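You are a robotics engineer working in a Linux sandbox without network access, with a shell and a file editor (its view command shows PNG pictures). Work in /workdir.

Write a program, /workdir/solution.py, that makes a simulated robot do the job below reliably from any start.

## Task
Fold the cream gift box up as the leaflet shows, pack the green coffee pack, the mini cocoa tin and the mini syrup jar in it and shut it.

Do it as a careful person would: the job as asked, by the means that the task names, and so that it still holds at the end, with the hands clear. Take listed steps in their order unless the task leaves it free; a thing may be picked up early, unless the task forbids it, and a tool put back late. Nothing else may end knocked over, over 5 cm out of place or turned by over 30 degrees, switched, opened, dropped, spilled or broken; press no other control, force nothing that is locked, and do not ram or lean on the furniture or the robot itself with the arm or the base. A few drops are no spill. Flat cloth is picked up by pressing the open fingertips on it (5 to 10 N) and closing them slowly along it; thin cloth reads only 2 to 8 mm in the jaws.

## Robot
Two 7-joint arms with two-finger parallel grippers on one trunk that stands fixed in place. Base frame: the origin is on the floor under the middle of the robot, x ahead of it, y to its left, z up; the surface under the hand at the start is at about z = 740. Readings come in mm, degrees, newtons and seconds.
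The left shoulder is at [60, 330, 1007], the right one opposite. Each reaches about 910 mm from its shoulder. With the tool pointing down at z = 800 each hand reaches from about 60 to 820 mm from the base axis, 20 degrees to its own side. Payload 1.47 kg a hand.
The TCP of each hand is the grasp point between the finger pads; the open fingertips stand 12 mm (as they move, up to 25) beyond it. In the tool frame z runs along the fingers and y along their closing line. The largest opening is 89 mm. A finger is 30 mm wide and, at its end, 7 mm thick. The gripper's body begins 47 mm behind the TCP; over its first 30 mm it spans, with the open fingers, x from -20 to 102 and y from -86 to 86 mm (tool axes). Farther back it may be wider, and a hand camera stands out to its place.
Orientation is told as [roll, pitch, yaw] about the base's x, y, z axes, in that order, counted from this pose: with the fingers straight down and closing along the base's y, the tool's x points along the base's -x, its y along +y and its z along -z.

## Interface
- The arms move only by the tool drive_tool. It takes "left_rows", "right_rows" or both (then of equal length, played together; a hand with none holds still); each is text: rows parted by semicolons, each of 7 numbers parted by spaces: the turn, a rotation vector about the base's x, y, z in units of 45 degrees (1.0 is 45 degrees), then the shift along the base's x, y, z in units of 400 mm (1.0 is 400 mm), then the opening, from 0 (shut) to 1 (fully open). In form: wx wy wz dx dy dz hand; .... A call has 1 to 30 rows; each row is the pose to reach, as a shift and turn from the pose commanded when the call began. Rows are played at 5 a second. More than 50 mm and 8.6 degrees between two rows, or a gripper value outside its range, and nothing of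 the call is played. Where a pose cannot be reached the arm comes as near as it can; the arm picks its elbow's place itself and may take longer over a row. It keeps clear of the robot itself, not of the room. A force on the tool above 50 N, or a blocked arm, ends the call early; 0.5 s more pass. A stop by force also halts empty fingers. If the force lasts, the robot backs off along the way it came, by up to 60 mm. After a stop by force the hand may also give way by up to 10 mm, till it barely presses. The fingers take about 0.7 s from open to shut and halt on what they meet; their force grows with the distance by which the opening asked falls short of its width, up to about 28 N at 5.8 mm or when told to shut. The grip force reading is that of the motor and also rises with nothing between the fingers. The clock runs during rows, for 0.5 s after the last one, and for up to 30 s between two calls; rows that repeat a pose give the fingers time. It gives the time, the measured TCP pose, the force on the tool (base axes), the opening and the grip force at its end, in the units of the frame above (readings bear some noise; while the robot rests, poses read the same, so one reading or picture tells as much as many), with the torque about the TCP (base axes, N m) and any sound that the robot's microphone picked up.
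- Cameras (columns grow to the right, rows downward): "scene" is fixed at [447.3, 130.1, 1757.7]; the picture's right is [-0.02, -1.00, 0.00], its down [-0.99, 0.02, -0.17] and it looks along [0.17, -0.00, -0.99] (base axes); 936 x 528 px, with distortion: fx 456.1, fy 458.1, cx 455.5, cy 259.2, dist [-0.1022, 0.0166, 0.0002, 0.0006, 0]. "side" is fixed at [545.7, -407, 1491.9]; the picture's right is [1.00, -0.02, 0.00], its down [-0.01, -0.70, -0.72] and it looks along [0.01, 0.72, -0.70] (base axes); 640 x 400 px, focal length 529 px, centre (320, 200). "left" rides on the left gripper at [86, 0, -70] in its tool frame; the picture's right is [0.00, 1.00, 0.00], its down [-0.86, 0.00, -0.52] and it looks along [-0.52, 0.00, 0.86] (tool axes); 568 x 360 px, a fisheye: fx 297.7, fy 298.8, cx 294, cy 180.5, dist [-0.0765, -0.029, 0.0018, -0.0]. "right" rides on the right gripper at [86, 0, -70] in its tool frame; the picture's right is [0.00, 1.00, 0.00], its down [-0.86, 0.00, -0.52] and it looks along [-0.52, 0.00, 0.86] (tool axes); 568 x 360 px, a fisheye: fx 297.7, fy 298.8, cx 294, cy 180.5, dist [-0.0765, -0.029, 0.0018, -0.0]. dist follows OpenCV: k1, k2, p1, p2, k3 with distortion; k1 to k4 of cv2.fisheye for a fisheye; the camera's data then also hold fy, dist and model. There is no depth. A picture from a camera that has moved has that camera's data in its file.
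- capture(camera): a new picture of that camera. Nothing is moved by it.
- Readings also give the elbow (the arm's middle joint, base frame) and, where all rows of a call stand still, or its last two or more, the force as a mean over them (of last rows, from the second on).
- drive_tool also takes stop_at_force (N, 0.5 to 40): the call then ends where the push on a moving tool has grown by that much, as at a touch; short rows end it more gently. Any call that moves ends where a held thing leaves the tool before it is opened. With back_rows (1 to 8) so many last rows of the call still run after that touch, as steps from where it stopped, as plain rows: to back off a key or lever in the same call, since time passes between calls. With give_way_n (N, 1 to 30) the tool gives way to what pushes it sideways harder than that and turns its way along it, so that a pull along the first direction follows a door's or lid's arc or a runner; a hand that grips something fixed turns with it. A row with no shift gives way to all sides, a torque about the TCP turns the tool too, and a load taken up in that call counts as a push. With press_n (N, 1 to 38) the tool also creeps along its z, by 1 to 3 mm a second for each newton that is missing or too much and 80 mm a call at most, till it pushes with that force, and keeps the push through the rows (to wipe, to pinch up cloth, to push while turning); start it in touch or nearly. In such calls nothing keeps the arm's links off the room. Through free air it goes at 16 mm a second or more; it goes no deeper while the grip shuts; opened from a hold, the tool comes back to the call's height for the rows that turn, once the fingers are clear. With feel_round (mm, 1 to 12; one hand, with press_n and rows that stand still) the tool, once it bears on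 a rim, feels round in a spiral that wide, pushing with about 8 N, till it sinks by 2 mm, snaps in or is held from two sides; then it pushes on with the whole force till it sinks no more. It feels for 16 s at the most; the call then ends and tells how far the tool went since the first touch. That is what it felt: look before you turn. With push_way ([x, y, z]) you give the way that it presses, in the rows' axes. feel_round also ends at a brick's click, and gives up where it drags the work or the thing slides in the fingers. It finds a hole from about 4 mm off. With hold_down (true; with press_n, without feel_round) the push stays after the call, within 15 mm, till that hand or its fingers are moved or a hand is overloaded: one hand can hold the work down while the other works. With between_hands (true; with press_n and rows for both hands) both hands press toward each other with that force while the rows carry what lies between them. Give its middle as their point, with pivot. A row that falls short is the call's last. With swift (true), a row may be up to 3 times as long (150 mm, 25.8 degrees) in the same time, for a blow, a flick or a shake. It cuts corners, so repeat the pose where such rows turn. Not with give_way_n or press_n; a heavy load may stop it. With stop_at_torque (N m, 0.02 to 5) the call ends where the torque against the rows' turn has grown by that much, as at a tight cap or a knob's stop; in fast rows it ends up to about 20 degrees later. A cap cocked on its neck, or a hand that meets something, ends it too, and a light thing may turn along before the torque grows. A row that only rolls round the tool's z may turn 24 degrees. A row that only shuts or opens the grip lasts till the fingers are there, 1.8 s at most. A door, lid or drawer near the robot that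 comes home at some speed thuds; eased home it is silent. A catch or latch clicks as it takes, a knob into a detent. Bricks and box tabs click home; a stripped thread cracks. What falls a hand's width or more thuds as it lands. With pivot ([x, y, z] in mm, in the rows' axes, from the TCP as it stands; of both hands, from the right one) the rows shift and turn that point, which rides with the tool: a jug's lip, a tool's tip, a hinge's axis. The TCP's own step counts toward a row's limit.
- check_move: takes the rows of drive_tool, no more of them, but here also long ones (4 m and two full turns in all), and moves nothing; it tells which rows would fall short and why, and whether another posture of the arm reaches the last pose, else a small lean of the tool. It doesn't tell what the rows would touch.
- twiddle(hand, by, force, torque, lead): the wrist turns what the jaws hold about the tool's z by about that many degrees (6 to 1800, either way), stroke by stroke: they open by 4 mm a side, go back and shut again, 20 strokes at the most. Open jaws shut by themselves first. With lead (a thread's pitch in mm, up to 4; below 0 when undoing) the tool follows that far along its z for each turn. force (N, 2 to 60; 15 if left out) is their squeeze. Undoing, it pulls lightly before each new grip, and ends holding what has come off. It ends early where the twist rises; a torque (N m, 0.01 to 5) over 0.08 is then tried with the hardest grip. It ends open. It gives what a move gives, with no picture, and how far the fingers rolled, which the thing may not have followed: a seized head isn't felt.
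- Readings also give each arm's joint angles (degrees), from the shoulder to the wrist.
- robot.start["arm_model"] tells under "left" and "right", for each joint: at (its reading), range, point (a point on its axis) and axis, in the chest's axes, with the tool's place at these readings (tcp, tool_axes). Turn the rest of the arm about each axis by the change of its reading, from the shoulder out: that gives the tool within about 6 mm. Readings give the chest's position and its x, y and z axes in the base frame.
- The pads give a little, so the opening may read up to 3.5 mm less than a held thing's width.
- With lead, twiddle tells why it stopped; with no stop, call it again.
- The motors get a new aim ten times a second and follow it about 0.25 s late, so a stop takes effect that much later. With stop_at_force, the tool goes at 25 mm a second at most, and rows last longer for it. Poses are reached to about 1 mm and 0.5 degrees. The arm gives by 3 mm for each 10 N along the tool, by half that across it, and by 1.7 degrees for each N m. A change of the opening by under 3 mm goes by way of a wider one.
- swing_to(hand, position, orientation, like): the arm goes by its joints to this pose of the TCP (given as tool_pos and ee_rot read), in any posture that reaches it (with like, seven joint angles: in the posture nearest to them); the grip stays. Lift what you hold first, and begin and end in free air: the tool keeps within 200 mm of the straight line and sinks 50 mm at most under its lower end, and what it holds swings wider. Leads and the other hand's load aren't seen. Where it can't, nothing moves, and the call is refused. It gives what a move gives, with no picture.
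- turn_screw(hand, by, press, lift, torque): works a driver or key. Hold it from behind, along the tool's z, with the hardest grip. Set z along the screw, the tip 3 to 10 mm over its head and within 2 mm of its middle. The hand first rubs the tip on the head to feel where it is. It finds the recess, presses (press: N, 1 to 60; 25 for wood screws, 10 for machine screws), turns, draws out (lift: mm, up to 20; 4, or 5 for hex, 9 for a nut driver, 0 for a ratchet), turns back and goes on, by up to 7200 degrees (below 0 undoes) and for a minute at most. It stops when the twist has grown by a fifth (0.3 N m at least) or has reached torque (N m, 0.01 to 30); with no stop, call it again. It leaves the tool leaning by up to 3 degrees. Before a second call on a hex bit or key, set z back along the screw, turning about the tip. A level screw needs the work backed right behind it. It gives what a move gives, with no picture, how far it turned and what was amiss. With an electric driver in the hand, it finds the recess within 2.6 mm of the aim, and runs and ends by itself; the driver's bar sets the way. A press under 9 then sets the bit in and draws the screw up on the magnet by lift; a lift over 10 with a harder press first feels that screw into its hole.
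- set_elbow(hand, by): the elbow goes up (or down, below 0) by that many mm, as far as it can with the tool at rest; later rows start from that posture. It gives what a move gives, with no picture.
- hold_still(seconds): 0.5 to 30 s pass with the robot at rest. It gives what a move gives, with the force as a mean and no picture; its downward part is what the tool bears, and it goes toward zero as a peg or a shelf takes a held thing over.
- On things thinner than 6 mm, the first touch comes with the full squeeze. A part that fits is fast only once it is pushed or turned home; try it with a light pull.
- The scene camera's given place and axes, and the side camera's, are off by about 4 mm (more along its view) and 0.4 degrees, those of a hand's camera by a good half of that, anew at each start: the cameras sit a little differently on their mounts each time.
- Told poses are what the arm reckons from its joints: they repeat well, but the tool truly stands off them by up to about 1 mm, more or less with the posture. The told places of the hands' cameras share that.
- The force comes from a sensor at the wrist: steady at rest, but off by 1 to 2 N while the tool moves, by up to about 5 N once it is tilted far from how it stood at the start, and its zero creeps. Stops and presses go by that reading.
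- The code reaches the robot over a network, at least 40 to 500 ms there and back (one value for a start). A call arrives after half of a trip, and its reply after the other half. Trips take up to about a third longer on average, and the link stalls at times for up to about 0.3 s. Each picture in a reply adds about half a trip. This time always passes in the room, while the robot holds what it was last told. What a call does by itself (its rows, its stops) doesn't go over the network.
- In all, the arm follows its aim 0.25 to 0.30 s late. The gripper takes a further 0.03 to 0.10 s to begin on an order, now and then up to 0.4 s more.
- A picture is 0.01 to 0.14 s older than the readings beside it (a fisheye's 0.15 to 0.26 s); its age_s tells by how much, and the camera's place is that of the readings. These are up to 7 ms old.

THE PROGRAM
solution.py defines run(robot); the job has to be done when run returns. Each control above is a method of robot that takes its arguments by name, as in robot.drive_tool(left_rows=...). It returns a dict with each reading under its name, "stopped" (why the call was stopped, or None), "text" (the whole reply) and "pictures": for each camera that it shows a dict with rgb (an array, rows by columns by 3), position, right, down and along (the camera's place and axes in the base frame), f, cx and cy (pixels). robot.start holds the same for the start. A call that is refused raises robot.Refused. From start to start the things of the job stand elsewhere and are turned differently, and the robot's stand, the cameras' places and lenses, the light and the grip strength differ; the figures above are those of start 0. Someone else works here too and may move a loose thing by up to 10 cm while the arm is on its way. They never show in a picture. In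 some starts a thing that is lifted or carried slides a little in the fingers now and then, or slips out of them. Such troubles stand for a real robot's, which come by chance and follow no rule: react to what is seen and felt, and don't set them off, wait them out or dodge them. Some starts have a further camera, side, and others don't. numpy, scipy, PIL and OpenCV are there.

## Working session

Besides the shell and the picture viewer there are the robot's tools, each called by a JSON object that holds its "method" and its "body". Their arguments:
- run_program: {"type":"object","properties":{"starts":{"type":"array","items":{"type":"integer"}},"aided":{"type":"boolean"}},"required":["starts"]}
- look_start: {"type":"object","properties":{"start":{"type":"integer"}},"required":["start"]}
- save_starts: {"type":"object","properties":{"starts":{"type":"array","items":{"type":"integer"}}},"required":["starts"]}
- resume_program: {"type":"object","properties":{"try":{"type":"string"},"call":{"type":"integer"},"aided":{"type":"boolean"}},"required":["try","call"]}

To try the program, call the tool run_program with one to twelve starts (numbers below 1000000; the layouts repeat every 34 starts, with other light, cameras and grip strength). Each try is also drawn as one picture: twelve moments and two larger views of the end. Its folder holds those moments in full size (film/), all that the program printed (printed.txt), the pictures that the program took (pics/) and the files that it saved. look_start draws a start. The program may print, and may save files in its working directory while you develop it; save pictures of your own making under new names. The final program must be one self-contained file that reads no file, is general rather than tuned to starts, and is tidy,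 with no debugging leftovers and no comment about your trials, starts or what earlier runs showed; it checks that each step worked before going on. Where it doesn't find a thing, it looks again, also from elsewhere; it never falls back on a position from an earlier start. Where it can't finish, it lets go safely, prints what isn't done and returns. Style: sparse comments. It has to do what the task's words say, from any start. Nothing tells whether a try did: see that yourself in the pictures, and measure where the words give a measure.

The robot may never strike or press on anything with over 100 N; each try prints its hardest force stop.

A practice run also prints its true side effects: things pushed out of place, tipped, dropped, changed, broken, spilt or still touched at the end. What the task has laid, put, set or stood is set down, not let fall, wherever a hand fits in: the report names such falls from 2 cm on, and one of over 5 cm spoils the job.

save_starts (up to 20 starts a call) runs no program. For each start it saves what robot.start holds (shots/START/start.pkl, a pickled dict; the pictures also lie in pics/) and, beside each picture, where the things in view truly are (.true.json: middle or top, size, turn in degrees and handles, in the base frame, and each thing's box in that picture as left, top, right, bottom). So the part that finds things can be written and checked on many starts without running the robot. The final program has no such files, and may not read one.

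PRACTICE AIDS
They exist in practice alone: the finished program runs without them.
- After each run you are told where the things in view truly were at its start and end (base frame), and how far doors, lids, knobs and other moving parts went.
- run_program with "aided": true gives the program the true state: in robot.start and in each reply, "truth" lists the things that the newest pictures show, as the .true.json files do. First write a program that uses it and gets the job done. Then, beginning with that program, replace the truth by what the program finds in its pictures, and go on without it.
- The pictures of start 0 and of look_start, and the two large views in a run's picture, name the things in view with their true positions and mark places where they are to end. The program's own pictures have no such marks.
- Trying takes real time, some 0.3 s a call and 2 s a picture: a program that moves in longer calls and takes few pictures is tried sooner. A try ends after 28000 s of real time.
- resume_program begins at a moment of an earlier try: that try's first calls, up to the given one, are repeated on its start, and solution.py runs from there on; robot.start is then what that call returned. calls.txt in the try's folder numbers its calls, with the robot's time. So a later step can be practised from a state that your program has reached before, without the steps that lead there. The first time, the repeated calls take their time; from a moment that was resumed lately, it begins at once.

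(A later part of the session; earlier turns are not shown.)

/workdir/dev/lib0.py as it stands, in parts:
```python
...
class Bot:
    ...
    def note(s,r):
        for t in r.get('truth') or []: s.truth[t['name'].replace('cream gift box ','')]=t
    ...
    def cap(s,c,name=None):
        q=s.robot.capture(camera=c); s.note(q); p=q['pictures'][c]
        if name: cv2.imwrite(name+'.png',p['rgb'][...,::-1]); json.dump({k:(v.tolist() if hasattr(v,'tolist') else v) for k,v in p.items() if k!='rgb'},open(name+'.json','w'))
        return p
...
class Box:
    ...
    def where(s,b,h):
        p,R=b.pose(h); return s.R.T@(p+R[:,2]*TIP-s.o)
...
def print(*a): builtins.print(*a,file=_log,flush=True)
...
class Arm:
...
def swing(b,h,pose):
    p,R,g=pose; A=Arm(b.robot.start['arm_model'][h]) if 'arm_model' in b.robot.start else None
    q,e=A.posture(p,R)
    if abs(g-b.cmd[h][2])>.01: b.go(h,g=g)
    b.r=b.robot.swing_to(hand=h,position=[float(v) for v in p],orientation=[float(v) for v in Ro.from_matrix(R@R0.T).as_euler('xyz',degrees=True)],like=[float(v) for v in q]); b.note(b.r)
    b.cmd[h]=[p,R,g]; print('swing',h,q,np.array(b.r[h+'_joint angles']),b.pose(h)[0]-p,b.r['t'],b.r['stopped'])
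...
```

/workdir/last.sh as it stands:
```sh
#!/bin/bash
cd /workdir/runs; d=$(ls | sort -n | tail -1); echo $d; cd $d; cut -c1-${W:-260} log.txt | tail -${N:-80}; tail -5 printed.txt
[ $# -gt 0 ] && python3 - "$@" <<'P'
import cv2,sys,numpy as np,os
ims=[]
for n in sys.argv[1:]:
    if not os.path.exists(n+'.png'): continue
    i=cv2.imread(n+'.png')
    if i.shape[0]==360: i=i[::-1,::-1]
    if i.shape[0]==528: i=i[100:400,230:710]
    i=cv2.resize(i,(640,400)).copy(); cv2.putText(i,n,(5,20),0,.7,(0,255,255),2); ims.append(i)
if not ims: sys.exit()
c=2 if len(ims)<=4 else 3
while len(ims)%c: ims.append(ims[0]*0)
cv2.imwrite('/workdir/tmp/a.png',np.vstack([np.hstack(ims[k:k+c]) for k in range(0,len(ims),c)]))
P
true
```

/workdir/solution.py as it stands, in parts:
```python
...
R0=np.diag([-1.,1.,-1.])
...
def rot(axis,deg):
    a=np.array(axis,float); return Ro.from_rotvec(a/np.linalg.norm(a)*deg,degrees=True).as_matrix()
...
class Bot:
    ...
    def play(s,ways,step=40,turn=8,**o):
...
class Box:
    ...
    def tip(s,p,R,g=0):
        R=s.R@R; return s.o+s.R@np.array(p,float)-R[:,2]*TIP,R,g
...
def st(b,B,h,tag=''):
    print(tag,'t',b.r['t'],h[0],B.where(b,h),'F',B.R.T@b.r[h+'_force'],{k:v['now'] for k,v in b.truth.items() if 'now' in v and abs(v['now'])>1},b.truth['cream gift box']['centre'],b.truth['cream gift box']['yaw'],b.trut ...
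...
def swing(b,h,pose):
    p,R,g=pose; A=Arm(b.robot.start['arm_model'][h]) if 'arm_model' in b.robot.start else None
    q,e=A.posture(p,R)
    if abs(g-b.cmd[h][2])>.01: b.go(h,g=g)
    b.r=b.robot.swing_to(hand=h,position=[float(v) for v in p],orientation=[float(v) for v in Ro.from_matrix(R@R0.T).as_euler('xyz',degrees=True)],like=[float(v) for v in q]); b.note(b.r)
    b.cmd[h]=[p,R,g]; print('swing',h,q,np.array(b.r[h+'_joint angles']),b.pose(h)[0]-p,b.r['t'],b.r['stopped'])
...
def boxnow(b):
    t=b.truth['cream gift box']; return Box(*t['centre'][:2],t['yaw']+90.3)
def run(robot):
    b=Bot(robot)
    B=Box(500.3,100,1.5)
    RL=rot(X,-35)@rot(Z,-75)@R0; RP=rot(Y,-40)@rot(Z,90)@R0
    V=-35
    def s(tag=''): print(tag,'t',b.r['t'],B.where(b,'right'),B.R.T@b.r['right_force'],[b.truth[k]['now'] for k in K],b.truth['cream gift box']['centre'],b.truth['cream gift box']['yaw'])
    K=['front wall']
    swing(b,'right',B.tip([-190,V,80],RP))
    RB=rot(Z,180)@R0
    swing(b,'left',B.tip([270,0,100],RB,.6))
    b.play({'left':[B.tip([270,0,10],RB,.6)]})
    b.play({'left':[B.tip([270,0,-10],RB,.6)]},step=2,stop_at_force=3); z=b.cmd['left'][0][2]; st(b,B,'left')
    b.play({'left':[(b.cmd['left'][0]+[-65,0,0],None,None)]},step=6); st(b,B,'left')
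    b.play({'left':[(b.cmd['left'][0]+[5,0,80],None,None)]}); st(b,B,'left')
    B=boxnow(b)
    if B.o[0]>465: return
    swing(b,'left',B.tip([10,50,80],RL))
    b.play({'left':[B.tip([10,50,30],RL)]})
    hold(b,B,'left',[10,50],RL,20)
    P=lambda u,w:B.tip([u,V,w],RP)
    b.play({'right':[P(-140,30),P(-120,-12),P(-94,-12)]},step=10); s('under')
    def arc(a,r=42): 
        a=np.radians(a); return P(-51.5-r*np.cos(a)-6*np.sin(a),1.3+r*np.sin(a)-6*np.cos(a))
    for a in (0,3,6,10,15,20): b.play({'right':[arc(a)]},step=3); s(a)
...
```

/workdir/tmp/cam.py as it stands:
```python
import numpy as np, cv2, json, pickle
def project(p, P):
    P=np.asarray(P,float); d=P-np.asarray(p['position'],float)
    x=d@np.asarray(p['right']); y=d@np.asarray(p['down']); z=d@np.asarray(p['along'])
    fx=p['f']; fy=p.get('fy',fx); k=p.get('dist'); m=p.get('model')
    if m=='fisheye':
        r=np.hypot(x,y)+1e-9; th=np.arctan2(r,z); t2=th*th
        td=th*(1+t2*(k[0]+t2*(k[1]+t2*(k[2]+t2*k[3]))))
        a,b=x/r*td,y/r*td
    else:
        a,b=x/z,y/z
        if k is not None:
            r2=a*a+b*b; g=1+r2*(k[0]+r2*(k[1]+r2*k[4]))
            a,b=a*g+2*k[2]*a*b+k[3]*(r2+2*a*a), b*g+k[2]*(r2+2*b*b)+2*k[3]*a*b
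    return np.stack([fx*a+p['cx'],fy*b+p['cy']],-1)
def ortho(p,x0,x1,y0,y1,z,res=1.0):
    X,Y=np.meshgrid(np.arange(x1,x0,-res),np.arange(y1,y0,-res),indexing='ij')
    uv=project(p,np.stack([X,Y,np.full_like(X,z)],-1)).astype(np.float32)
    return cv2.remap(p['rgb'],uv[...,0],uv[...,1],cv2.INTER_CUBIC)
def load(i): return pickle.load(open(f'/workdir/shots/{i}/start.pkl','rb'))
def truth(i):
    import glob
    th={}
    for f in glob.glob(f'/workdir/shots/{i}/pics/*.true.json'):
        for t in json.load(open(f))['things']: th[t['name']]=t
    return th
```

View /workdir/tmp/a.png

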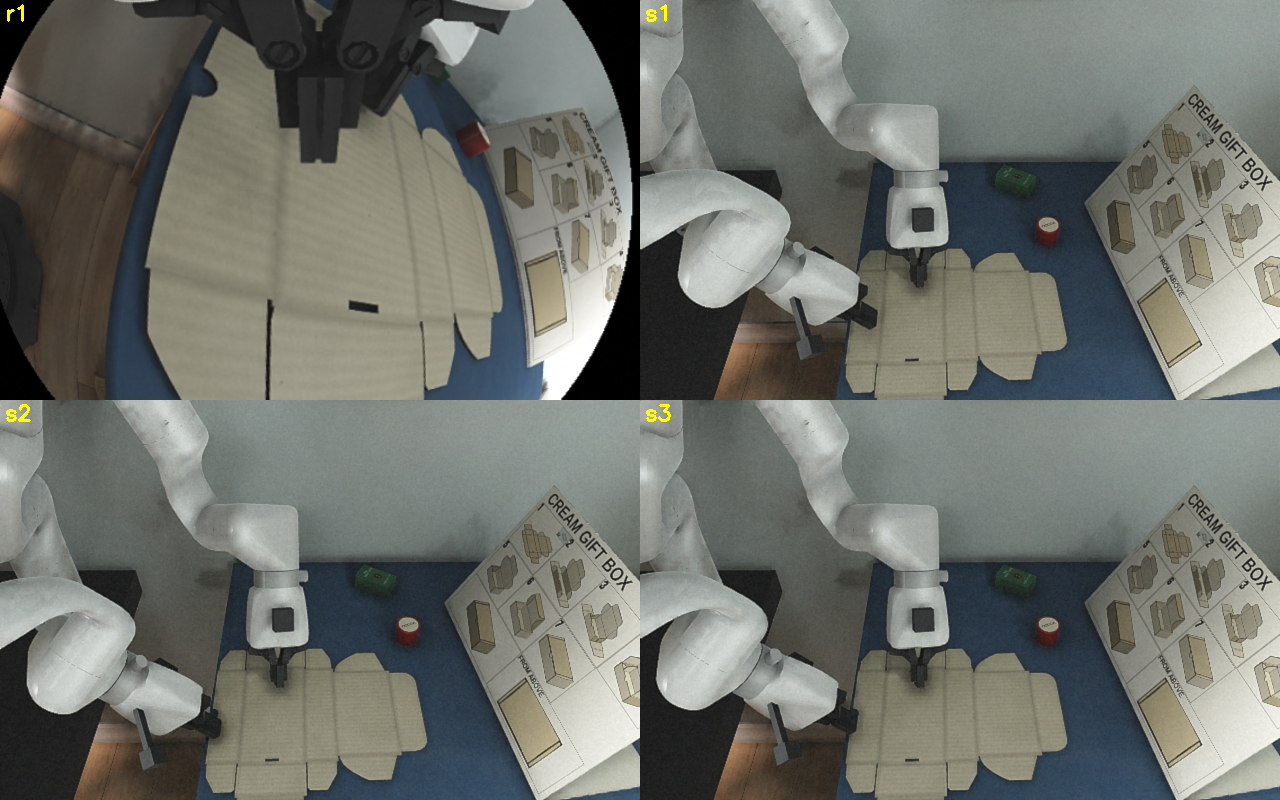

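```bash
cd /workdir; python3 - <<'E'
s=open('solution.py').read()
a=s.index("    swing(b,'right',B.tip([-190,V,80],RP))"); e=s.index("    B=boxnow(b)\n    if B.o")
s=s[:a]+"""    RA=rot(Z,-90)@R0; RB=rot(Z,90)@R0
    swing(b,'right',B.tip([70,-175,100],RB)); swing(b,'left',B.tip([70,175,100],RA))
    for h,v,R in(('left',175,RA),('right',-175,RB)):
        b.play({h:[B.tip([70,v,10],R)]}); b.play({h:[B.tip([70,v,-5],R)]},step=2,stop_at_force=3)
    b.play({h:[(b.cmd[h][0]+[-68,0,0],None,None)] for h in b.cmd},step=6); st(b,B,'left')
    b.play({h:[(b.cmd[h][0]+[5,0,80],None,None)] for h in b.cmd}); st(b,B,'left')
    swing(b,'right',B.tip([-190,V,80],RP))
"""+s[e:]
open('solution.py','w').write(s)
E
```

```text
(no output)
```

{"method": "run_program", "body": {"starts": [0], "aided": true}}

```text
start 0: the program ran to its end; ended at 131 s after 60 calls; force stops 0; side effects: gift is still touched; gift right inner is still touched; picture: runs/014_start0/film.png
truly, at the start (base frame, mm): cream gift box middle [500.0, 100.0, 741.0], turned -89.0 degrees; green coffee pack middle [675.0, 408.0, 756.0], turned -120.0 degrees; cream gift box inside top [504.0, 100.0, 743.0], turned -89.0 degrees; mini cocoa tin middle [722.0, 264.0, 758.0], turned 23.0 degrees; mini syrup jar middle [490.0, 388.0, 760.0], turned 74.0 degrees; cream gift box right front ear middle [428.0, -14.0, 741.0], turned to -0.0 degrees (shut 90.0, open 0.0); cream gift box right outer wall middle [503.0, -19.0, 741.0], turned to -0.0 degrees (shut 90.0, open 0.0); cream gift box front wall middle [424.0, 98.0, 741.0], turned to 0.0 degrees (shut 90.0, open 0.0); cream gift box right wall top middle [504.0, -48.0, 741.0], turned to -0.0 degrees (shut 90.0, open 0.0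); cream gift box right inner wall middle [505.0, -76.0, 741.0], turned to 0.0 degrees (shut 90.0, open 0.0); cream gift box right back ear middle [579.0, -10.0, 741.0], turned to 0.0 degrees (shut 90.0, open 0.0); cream gift box back wall middle [577.0, 102.0, 741.0], turned to -0.0 degrees (shut 90.0, open 0.0); cream gift box left front ear middle [422.0, 210.0, 741.0], turned to -0.0 degrees (shut 90.0, open 0.0); cream gift box left outer wall middle [497.0, 219.0, 741.0], turned to -0.0 degrees (shut 90.0, open 0.0); cream gift box right lid wing middle [656.0, 3.0, 741.0], turned to 0.0 degrees (shut 90.0, open 0.0); cream gift box lid middle [653.0, 104.0, 741.0], turned to -0.0 degrees (shut 90.0, open 0.0)
truly, at the end (base frame, mm): cream gift box middle [468.0, 102.0, 741.0], turned -84.0 degrees; green coffee pack middle [675.0, 408.0, 756.0], turned -120.0 degrees; cream gift box inside top [472.0, 102.0, 743.0], turned -84.0 degrees; mini cocoa tin middle [722.0, 264.0, 758.0], turned 23.0 degrees; mini syrup jar middle [490.0, 388.0, 760.0], turned 74.0 degrees; cream gift box right inner wall middle [483.0, -53.0, 773.0], turned to 59.1 degrees (shut 90.0, open 0.0); cream gift box left outer wall middle [456.0, 220.0, 742.0], turned to 0.5 degrees (shut 90.0, open 0.0); cream gift box right wall top middle [482.0, -45.0, 747.0], turned to 12.4 degrees (shut 90.0, open 0.0); cream gift box right outer wall middle [480.0, -16.0, 744.0], turned to 5.5 degrees (shut 90.0, open 0.0); cream gift box left back ear middle [532.0, 221.0, 742.0], turned to 0.5 degrees (shut 90.0, open 0.0); cream gift box left wall top middle [453.0, 249.0, 742.0], turned to -0.1 degrees (shut 90.0, open 0.0); cream gift box back wall middle [544.0, 110.0, 742.0], turned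 to 0.0 degrees (shut 90.0, open 0.0); cream gift box left front ear middle [381.0, 206.0, 745.0], turned to 0.0 degrees (shut 90.0, open 0.0); cream gift box front wall middle [392.0, 94.0, 745.0], turned to 8.7 degrees (shut 90.0, open 0.0); cream gift box right back ear middle [554.0, -2.0, 742.0], turned to 0.3 degrees (shut 90.0, open 0.0); cream gift box left inner wall middle [450.0, 277.0, 742.0], turned to 0.1 degrees (shut 90.0, open 0.0)
truly, parts that move: cream gift box right front ear turns from 90 (shut) to 0 (open) degrees: -0 at the start, -0 to 0.2 on the way, 0.2 at the end; cream gift box right outer wall turns from 90 (shut) to 0 (open) degrees: -0 at the start, -0.1 to 5.5 on the way, 5.5 at the end; cream gift box front wall turns from 90 (shut) to 0 (open) degrees: 0 at the start, 0 to 32.2 on the way, 8.7 at the end; cream gift box right wall top turns from 90 (shut) to 0 (open) degrees: -0 at the start, -0.1 to 14.2 on the way, 12.4 at the end; cream gift box right inner wall turns from 90 (shut) to 0 (open) degrees: 0 at the start, 0 to 59.1 on the way, 59.1 at the end; cream gift box right back ear turns from 90 (shut) to 0 (open) degrees: 0 at the start, 0 to 0.3 on the way, 0.3 at the end; cream gift box back wall turns from 90 (shut) to 0 (open) degrees: -0 at the start, -0 to 0.1 on the way, 0 at the end; cream gift box left front ear turns from 90 (shut) to 0 (open) degrees: -0 at the start, -0 to -0 on the way, 0 at the end
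```

```bash
cd /workdir; ./last.sh r1 s1 s3 s4
```

```text
014_start0
swing right [ 26.5  26.1   0.   99.6   0.   54.3 115. ] [ 26.7  26.2  -0.3  99.3   0.3  54.7 114.6] [ 0.1 -0.3 -0.2] 7.1 None
swing left [  6.   14.4   0.  116.8  -0.   48.8  97.5] [  5.8  14.3   0.1 117.   -0.1  48.7  97.5] [-0.6  0.9 -0.3] 11.6 None
   ! stopped in row 7 (left hand): the force on the tool changed by as much {}
   ! stopped in row 7 (right hand): the force on the tool changed by as muc {}
 t 21.7 l [  4.  176.7   4.7] F [1.8 0.8 5. ] {} [457.0, 101.0, 742.0] -89.0 0
 t 23.0 l [  7.3 176.8  82.1] F [0.  0.1 0.1] {} [456.0, 101.0, 742.0] -89.0 0
swing right [  84.9    6.4  -14.3  139.1  -66.1   39.3 -145.6] [  79.8    6.4   -9.1  139.   -66.4   39.9 -145.6] [-0.1  0.6  0.1] 29.0 None
swing left [ -1.8   4.9  11.7 138.8  53.8  42.8  73.3] [  4.5   4.7   5.5 138.9  54.3  43.   73.1] [-0.2 -0.3  0.6] 30.8 None
   ! stopped in row 3 (left hand): the force on the tool changed by as much {}
hold t 35.4 l [10.7 50.2 12.6] F [-7.4  1.6 20.8] {} [457.0, 101.0, 741.0] -89.0 0
under t 38.8 [-97.4 -36.6 -12.4] [-6.5 -3.1  2.7] [0.0] [465.0, 102.0, 741.0] -86.0
0 t 40.0 [-94.2 -34.8  -4.9] [-1.9  0.3 -0.9] [2.0] [465.0, 102.0, 741.0] -86.0
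3 t 40.8 [-94.1 -35.1  -2.9] [-0.4  0.8 -1.7] [4.0] [465.0, 102.0, 741.0] -86.0
6 t 41.6 [-94.2 -35.   -1. ] [ 0.   0.5 -2.1] [6.2] [465.0, 102.0, 741.0] -86.0
10 t 42.4 [-94.  -35.2   2.1] [ 0.2  0.6 -3.1] [9.5] [465.0, 102.0, 741.0] -86.0
15 t 43.4 [-93.7 -35.5   5.6] [ 1.   1.1 -4.3] [13.0] [465.0, 102.0, 741.0] -86.0
20 t 44.4 [-93.1 -35.4   9.2] [ 1.1  0.3 -5.1] [16.6] [465.0, 102.0, 742.0] -86.0
back t 46.2 [-93.  -34.7  -5.9] [-1.  -0.1  0.8] [2.5] [465.0, 102.0, 741.0] -86.0
20 t 48.0 [-92.6 -35.8   8.4] [ 0.8  1.1 -5. ] [16.3] [466.0, 101.0, 742.0] -85.0
30 t 49.2 [-90.7 -35.3  15.9] [ 0.3 -0.5 -5.1] [24.3] [466.0, 101.0, 742.0] -85.0
40 t 50.4 [-88.3 -35.4  22.8] [-0.6 -0.3 -4.4] [32.2] [466.0, 101.0, 742.0] -85.0
50 t 51.6 [-83.3 -34.5  30.1] [-0.1  0.1  0. ] [10.8] [467.0, 101.0, 741.0] -85.0
back t 53.8 [-94.9 -34.5   3. ] [-0.4 -0.1  0. ] [9.1] [467.0, 101.0, 741.0] -85.0
50 t 56.8 [-79.2 -34.5  24.5] [-0.2 -0.1  0.2] [10.6] [467.0, 101.0, 741.0] -85.0
60 t 58.0 [-74.6 -34.4  28.7] [-0.5  0.1  0. ] [10.6] [467.0, 101.0, 741.0] -85.0
75 t 59.4 [-66.8 -34.7  33.5] [-0.2 -0.2 -0.2] [10.6] [467.0, 101.0, 741.0] -85.0
90 t 60.8 [-57.7 -35.   36.2] [0.  0.2 0.5] [10.6] [467.0, 101.0, 741.0] -85.0
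back t 64.0 [-86.2 -34.9  11.4] [ 0.8 -0.   1.3] [5.6] [467.0, 101.0, 741.0] -85.0
 t 74.6 [-86.3 -35.   11.4] [0.3 0.3 1.5] [5.6] [467.0, 101.0, 741.0] -85.0
 t 77.3 [-45.4 -34.9  30.9] [-0.4 -0.2  0.3] [8.6] [467.0, 101.0, 741.0] -85.0
back t 78.9 [-90.3 -35.2  20. ] [-0.5  0.   0.1] [8.6] [467.0, 101.0, 741.0] -85.0
 t 81.9 [-35.3 -34.9  30.4] [-0.4 -0.4  0.2] [8.6] [467.0, 101.0, 741.0] -85.0
back t 83.7 [-90.4 -35.1  20.2] [-0.2 -0.3  0.3] [8.6] [467.0, 101.0, 741.0] -85.0
 t 87.1 [-25.2 -35.3  29.9] [-0.4 -0.2  0.1] [8.6] [467.0, 101.0, 741.0] -85.0
back t 89.1 [-90.6 -35.2  20.1] [-0.5  0.1 -0.1] [8.6] [467.0, 101.0, 741.0] -85.0
 t 109.7 [-90.4 -35.   20.2] [-0.2 -0.1  0.3] [8.6] [467.0, 101.0, 741.0] -85.0
swing right [ 24.9  12.1   0.  123.8   0.   44.1 109.6] [ 25.9  12.2  -1.  123.7   0.2  44.1 109.4] [-0.   0.3  0. ] 117.2 None
   ! stopped in row 7 (right hand): the force on the tool changed by as muc {}
down t 120.3 [   9.4 -225.2    0.6] [-0.3  0.   0.4] [0.2, -0.1, 0.1] [467.0, 101.0, 741.0] -85.0
push t 121.9 [   9.8 -217.8    0.6] [-1.1 -4.9  1.1] [0.1, -0.1, 0.1] [467.0, 101.0, 741.0] -85.0
lift t 122.9 [  10.  -217.7    3.2] [-0.6 -5.3  0.3] [1.0, 0.5, 0.3] [467.0, 101.0, 741.0] -85.0
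lift t 123.9 [   9.8 -217.5    7.6] [-1.5 -7.7  0.2] [1.8, 2.0, 1.8] [467.0, 101.0, 741.0] -85.0
lift t 125.1 [  10.3 -216.4   13.7] [-1.6 -8.5  0.8] [1.8, 5.1, 4.9] [467.0, 101.0, 741.0] -85.0
lift t 126.3 [  10.5 -213.2   22.8] [-1.8 -9.5  2. ] [-0.0, 11.7, 12.0] [467.0, 101.0, 741.0] -84.0
lift t 127.7 [  11.5 -207.8   32. ] [ -2.5 -10.9   5.3] [-0.1, 14.2, 20.9] [468.0, 102.0, 741.0] -84.0
lift t 129.1 [  11.5 -193.8   37.7] [-0.5 -2.9  1.5] [1.7, 13.7, 42.1] [468.0, 102.0, 741.0] -84.0
lift t 130.7 [  13.1 -177.7   38. ] [ 0.6 -1.8  1.4] [5.3, 12.4, 59.1] [468.0, 102.0, 741.0] -84.0
```

```bash
cd /workdir; sed -n 10,20p runs/014_start0/calls.txt; python3 - <<'E'
import pickle
s=pickle.load(open('shots/0/start.pkl','rb'))
t=open('dev/lib0.py').read().replace("A=Arm(b.robot.start['arm_model'][h]) if 'arm_model' in b.robot.start else None","A=Arm(MODEL[h])")
open('dev/lib0.py','w').write(t+'MODEL='+repr(s['arm_model'])+'\n')
E
cat dev/lib0.py - > solution.py <<'E'
def run(robot):
    b=Bot(robot); print(list(robot.start))
    B=boxnow(b)
    RL=rot(X,-35)@rot(Z,-75)@R0; RP=rot(Y,-40)@rot(Z,90)@R0
    V=-35
    def s(tag=''): print(tag,'t',b.r['t'],B.where(b,'right'),B.R.T@b.r['right_force'],[b.truth[k]['now'] for k in K],b.truth['cream gift box']['centre'],b.truth['cream gift box']['yaw'])
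    K=['front wall']
    P=lambda u,w:B.tip([u,V,w],RP)
    b.play({'right':[P(-140,30),P(-130,-22),P(-96,-22)]},step=10); s('under')
    def arc(a,r=36): 
        a=np.radians(a); return P(-51.5-r*np.cos(a)-6*np.sin(a),1.3+r*np.sin(a)-6*np.cos(a))
    b.play({'right':[P(-96,-10),arc(10,42)]},step=3)
    cur=10
    def to(a):
        nonlocal cur,B
        b.play({'right':[arc(x,36 if x>20 else 41) for x in np.linspace(cur,a,int(abs(a-cur)/8)+2)[1:]]},step=10); cur=a; s(a)
    for a in (20,30,45,15,45,60,25,60,75,90): to(a); B=boxnow(b)
    b.cap('side','s1')
    for a in (80,70,60,50,40): to(a)
    b.r=robot.hold_still(seconds=10); b.note(b.r); s();  b.cap('side','s2')
    RP=rot(Y,-20)@rot(Z,90)@R0
    for a in (105,50,120,60,135,70,150,70): to(a)
    b.r=robot.hold_still(seconds=20); b.note(b.r); b.cap('side','s3');s()
    for i in range(2): b.r=robot.hold_still(seconds=30); b.note(b.r); s()
E
```

```text
10 23.0 s drive_tool
11 29.0 s swing_to
12 30.8 s swing_to
13 31.8 s drive_tool
14 32.6 s drive_tool
15 33.8 s drive_tool
16 35.4 s drive_tool
17 38.8 s drive_tool
18 40.0 s drive_tool
19 40.8 s drive_tool
20 41.6 s drive_tool
```

{"method": "resume_program", "body": {"try": "014_start0", "call": 16, "aided": true}}

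```text
start 0: the program ran to its end; ended at 173 s after 32 calls; force stops 0; side effects: gift is still touched; gift front is still touched; picture: runs/015_start0/film.png
truly, at the start (base frame, mm): cream gift box middle [500.0, 100.0, 741.0], turned -89.0 degrees; green coffee pack middle [675.0, 408.0, 756.0], turned -120.0 degrees; cream gift box inside top [504.0, 100.0, 743.0], turned -89.0 degrees; mini cocoa tin middle [722.0, 264.0, 758.0], turned 23.0 degrees; mini syrup jar middle [490.0, 388.0, 760.0], turned 74.0 degrees; cream gift box right front ear middle [428.0, -14.0, 741.0], turned to -0.0 degrees (shut 90.0, open 0.0); cream gift box right outer wall middle [503.0, -19.0, 741.0], turned to -0.0 degrees (shut 90.0, open 0.0); cream gift box front wall middle [424.0, 98.0, 741.0], turned to 0.0 degrees (shut 90.0, open 0.0); cream gift box right wall top middle [504.0, -48.0, 741.0], turned to -0.0 degrees (shut 90.0, open 0.0); cream gift box right inner wall middle [505.0, -76.0, 741.0], turned to 0.0 degrees (shut 90.0, open 0.0); cream gift box right back ear middle [579.0, -10.0, 741.0], turned to 0.0 degrees (shut 90.0, open 0.0); cream gift box back wall middle [577.0, 102.0, 741.0], turned to -0.0 degrees (shut 90.0, open 0.0); cream gift box left front ear middle [422.0, 210.0, 741.0], turned to -0.0 degrees (shut 90.0, open 0.0); cream gift box left outer wall middle [497.0, 219.0, 741.0], turned to -0.0 degrees (shut 90.0, open 0.0); cream gift box right lid wing middle [656.0, 3.0, 741.0], turned to 0.0 degrees (shut 90.0, open 0.0); cream gift box lid middle [653.0, 104.0, 741.0], turned to -0.0 degrees (shut 90.0, open 0.0)
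truly, at the end (base frame, mm): cream gift box middle [479.0, 101.0, 741.0], turned -75.0 degrees; green coffee pack middle [675.0, 408.0, 756.0], turned -120.0 degrees; cream gift box inside top [483.0, 102.0, 743.0], turned -75.0 degrees; mini cocoa tin middle [722.0, 264.0, 758.0], turned 23.0 degrees; mini syrup jar middle [490.0, 388.0, 760.0], turned 74.0 degrees; cream gift box front wall middle [424.0, 86.0, 766.0], turned to 78.4 degrees (shut 90.0, open 0.0); cream gift box left outer wall middle [449.0, 216.0, 742.0], turned to 0.2 degrees (shut 90.0, open 0.0); cream gift box left front ear middle [396.0, 195.0, 765.0], turned to -1.0 degrees (shut 90.0, open 0.0); cream gift box left back ear middle [524.0, 229.0, 742.0], turned to 0.7 degrees (shut 90.0, open 0.0); cream gift box right front ear middle [453.0, -22.0, 765.0], turned to -1.0 degrees (shut 90.0, open 0.0); cream gift box left wall top middle [441.0, 244.0, 742.0], turned to -0.1 degrees (shut 90.0, open 0.0); cream gift box back wall middle [554.0, 120.0, 742.0], turned to 0.1 degrees (shut 90.0, open 0.0); cream gift box left inner wall middle [434.0, 271.0, 742.0], turned to 0.1 degrees (shut 90.0, open 0.0); cream gift box right outer wall middle [509.0, -14.0, 742.0], turned to 0.2 degrees (shut 90.0, open 0.0); cream gift box right wall top middle [517.0, -42.0, 742.0], turned to -0.1 degrees (shut 90.0, open 0.0); cream gift box left lid wing middle [602.0, 237.0, 742.0], turned to 0.5 degrees (shut 90.0, open 0.0)
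truly, parts that move: cream gift box right front ear turns from 90 (shut) to 0 (open) degrees: -0 at the start, -5.7 to 0.1 on the way, -1 at the end; cream gift box right outer wall turns from 90 (shut) to 0 (open) degrees: -0 at the start, -0 to 0.3 on the way, 0.2 at the end; cream gift box front wall turns from 90 (shut) to 0 (open) degrees: 0 at the start, 0 to 137.9 on the way, 78.4 at the end; cream gift box right wall top turns from 90 (shut) to 0 (open) degrees: -0 at the start, -0.1 to -0 on the way, -0.1 at the end; cream gift box right inner wall turns from 90 (shut) to 0 (open) degrees: 0 at the start, 0 to 0.1 on the way, 0.1 at the end; cream gift box right back ear turns from 90 (shut) to 0 (open) degrees: 0 at the start, 0 to 0.4 on the way, 0.4 at the end; cream gift box back wall turns from 90 (shut) to 0 (open) degrees: -0 at the start, -0 to 0.1 on the way, 0.1 at the end; cream gift box left front ear turns from 90 (shut) to 0 (open) degrees: -0 at the start, -5.7 to -0 on the way, -1 at the end
```

```bash
cd /workdir; ./last.sh s1 s3
```

```text
015_start0
['stopped', 'text', 't', 'left_tool_pos', 'left_ee_rot', 'left_force', 'left_mean force', 'left_still pressing with', 'left_torque', 'left_finger_gap', 'left_finger_force', 'left_joint angles', 'left_elbow', 'right_tool_pos', 'right_ee_rot', 'right_force', 'ri
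under t 39.2 [-97.5 -35.1 -22.8] [-3.2 -0.7 -1. ] [1.3] [459.0, 101.0, 741.0] -88.0
20 t 42.6 [-91.9 -35.4   8.6] [-1.8 -0.4 -4.3] [30.7] [462.0, 100.0, 742.0] -86.0
30 t 43.8 [-87.3 -35.2  13.2] [-3.9 -0.8 -2.9] [37.1] [469.0, 99.0, 741.0] -83.0
45 t 45.0 [-82.  -34.4  21.4] [-2.1  0.8 -4.4] [49.4] [474.0, 99.0, 741.0] -80.0
15 t 46.4 [-92.2 -35.4   6.5] [-0.4 -0.3 -1.3] [32.0] [476.0, 99.0, 741.0] -78.0
45 t 48.0 [-82.5 -35.3  20.4] [-2.7  1.4 -5.2] [52.2] [477.0, 99.0, 742.0] -78.0
60 t 49.0 [-75.9 -35.4  27.7] [-3.2  0.1 -4.1] [65.2] [477.0, 99.0, 742.0] -77.0
25 t 50.6 [-86.9 -35.3  11.2] [-1.8 -0.5 -0.3] [42.6] [478.0, 99.0, 741.0] -77.0
60 t 52.2 [-76.1 -35.4  27.9] [-3.5 -0.7 -3.4] [67.0] [478.0, 99.0, 742.0] -77.0
75 t 53.2 [-67.8 -35.2  33.6] [-3.9 -0.5 -3. ] [78.0] [478.0, 100.0, 741.0] -77.0
90 t 54.2 [-58.8 -34.9  37.1] [-4.  -0.5 -1.8] [89.1] [478.0, 100.0, 741.0] -77.0
80 t 55.3 [-63.8 -34.9  37.2] [-2.6 -0.1  0.9] [83.3] [478.0, 100.0, 741.0] -77.0
70 t 56.3 [-69.5 -34.8  34. ] [-2.  -0.6  1.3] [76.2] [478.0, 100.0, 741.0] -77.0
60 t 57.3 [-75.  -35.   29.5] [-2.3 -0.1 -0.5] [67.9] [478.0, 100.0, 741.0] -77.0
50 t 58.3 [-79.1 -34.4  24.7] [-1.4  0.   0.4] [60.5] [478.0, 100.0, 741.0] -77.0
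40 t 59.3 [-83.3 -35.1  19.2] [-0.6 -0.3 -0.2] [51.8] [478.0, 100.0, 741.0] -77.0
 t 69.9 [-83.4 -34.9  19.3] [-1.2  0.1 -0.9] [52.1] [478.0, 100.0, 741.0] -77.0
105 t 73.7 [-50.  -34.4  36.8] [-4.1  0.1 -0.8] [104.4] [478.0, 100.0, 741.0] -76.0
50 t 75.7 [-79.7 -34.8  25. ] [-1.7  0.1  0.3] [65.2] [478.0, 100.0, 741.0] -76.0
120 t 78.1 [-40.  -34.9  35.5] [-4.8  0.9 -0.2] [115.7] [479.0, 100.0, 741.0] -76.0
60 t 80.3 [-74.6 -35.5  29.3] [-0.7 -0.3 -0.4] [72.0] [479.0, 100.0, 741.0] -76.0
135 t 82.9 [-31.1 -34.5  31.8] [-4.4 -0.3  1. ] [128.9] [479.0, 100.0, 741.0] -76.0
70 t 85.3 [-69.5 -35.   33.4] [-0.8  0.2  0.6] [79.5] [479.0, 100.0, 741.0] -76.0
150 t 88.1 [-25.2 -34.4  27.7] [-7.2 -0.7  5.6] [137.9] [479.0, 101.0, 741.0] -75.0
70 t 90.9 [-69.  -34.9  32.8] [ 0.1 -0.2  0.5] [78.6] [479.0, 101.0, 741.0] -75.0
 t 111.5 [-69.5 -34.9  32.9] [-1.1  0.2 -0.1] [78.2] [479.0, 101.0, 741.0] -75.0
 t 142.2 [-69.5 -34.9  32.9] [-1.2  0.1 -0.2] [78.3] [479.0, 101.0, 741.0] -75.0
 t 172.8 [-69.5 -34.9  32.9] [-1.2  0.2 -0.3] [78.4] [479.0, 101.0, 741.0] -75.0
```

```bash
cd /workdir
cd tmp; python3 - <<'E'
from cam import *
def boxortho(p,o,yaw,z,res=.4):
    U,V=np.meshgrid(np.arange(260,-120,-res),np.arange(220,-220,-res),indexing='ij'); c,s=np.cos(np.radians(yaw)),np.sin(np.radians(yaw))
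    uv=project(p,np.stack([o[0]+c*U-s*V,o[1]+s*U+c*V,np.full_like(U,z)],-1)).astype(np.float32)
    return cv2.remap(p['rgb'],uv[...,0],uv[...,1],cv2.INTER_CUBIC)
def ld(n):
    p=json.load(open(n+'.json')); p['rgb']=cv2.imread(n+'.png'); return p
a=boxortho(ld('../runs/003_start0/pics/009_right'),(500.3,100),1.5,742.5)
b=boxortho(ld('../runs/003_start0/pics/002_right'),(500.3,100),1.5,742.5)
c=boxortho(ld('../shots/0/pics/000_right'),(500.3,100),1.5,742.5)
a[:int((260-160)/.4)]=b[:int((260-160)/.4)]
a[int(100/.4):int(200/.4)]=c[int(100/.4):int(200/.4)]
for u in range(-100,260,20):
    y=int((260-u)/.4); cv2.putText(a,str(u),(2,y+4),0,.4,(0,255,255))
    for v in range(-200,220,20): cv2.circle(a,(int((220-v)/.4),y),1,(0,0,255),-1)
for v in range(-200,220,20): cv2.putText(a,str(v),(int((220-v)/.4)-12,940),0,.4,(0,255,255))
cv2.imwrite('a.png',a)
import glob
acc={}
for i in range(34):
    th=truth(i); P=[];
    o=np.array(th['cream gift box']['centre'][:2]); y=np.radians(th['cream gift box']['yaw']+90); R=np.array([[np.cos(y),np.sin(y)],[-np.sin(y),np.cos(y)]])
    for n,t in th.items():
        if 'pivot' in t: acc.setdefault(n[15:],[]).append(np.r_[R@(t['pivot'][:2]-o),R@(t['centre'][:2]-o),t['pivot'][2]])
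for n,v in acc.items(): print(n,len(v),np.mean(v,0).round(1))
E
```

```text
right front ear 29 [ -77.6  -89.9  -75.5 -112.2  741. ]
right outer wall 30 [ 0.00e+00 -9.32e+01  1.00e-01 -1.19e+02  7.41e+02]
front wall 28 [-5.14e+01 -2.00e-01 -7.67e+01 -1.00e-01  7.41e+02]
right wall top 29 [   0.  -144.2    0.  -147.8  741. ]
right inner wall 28 [ 1.000e-01 -1.511e+02  2.000e-01 -1.758e+02  7.410e+02]
right back ear 30 [  77.8  -89.9   75.7 -112.2  741. ]
back wall 28 [5.14e+01 1.00e-01 7.71e+01 1.00e-01 7.41e+02]
left front ear 25 [-77.8  89.9 -75.7 112.1 741. ]
left outer wall 27 [-1.00e-01  9.32e+01 -1.00e-01  1.19e+02  7.41e+02]
right lid wing 24 [ 150.8  -81.8  153.5 -100.3  741. ]
lid 20 [1.025e+02 0.000e+00 1.524e+02 2.000e-01 7.410e+02]
left lid wing 7 [150.7  82.  153.2 100.3 741. ]
tuck flap 8 [ 2.022e+02 -3.000e-01  2.243e+02 -7.000e-01  7.410e+02]
left back ear 20 [ 77.8  90.   75.5 112.2 741. ]
left wall top 19 [-2.000e-01  1.444e+02 -1.000e-01  1.477e+02  7.410e+02]
left inner wall 18 [-1.000e-01  1.511e+02 -3.000e-01  1.757e+02  7.410e+02]
```

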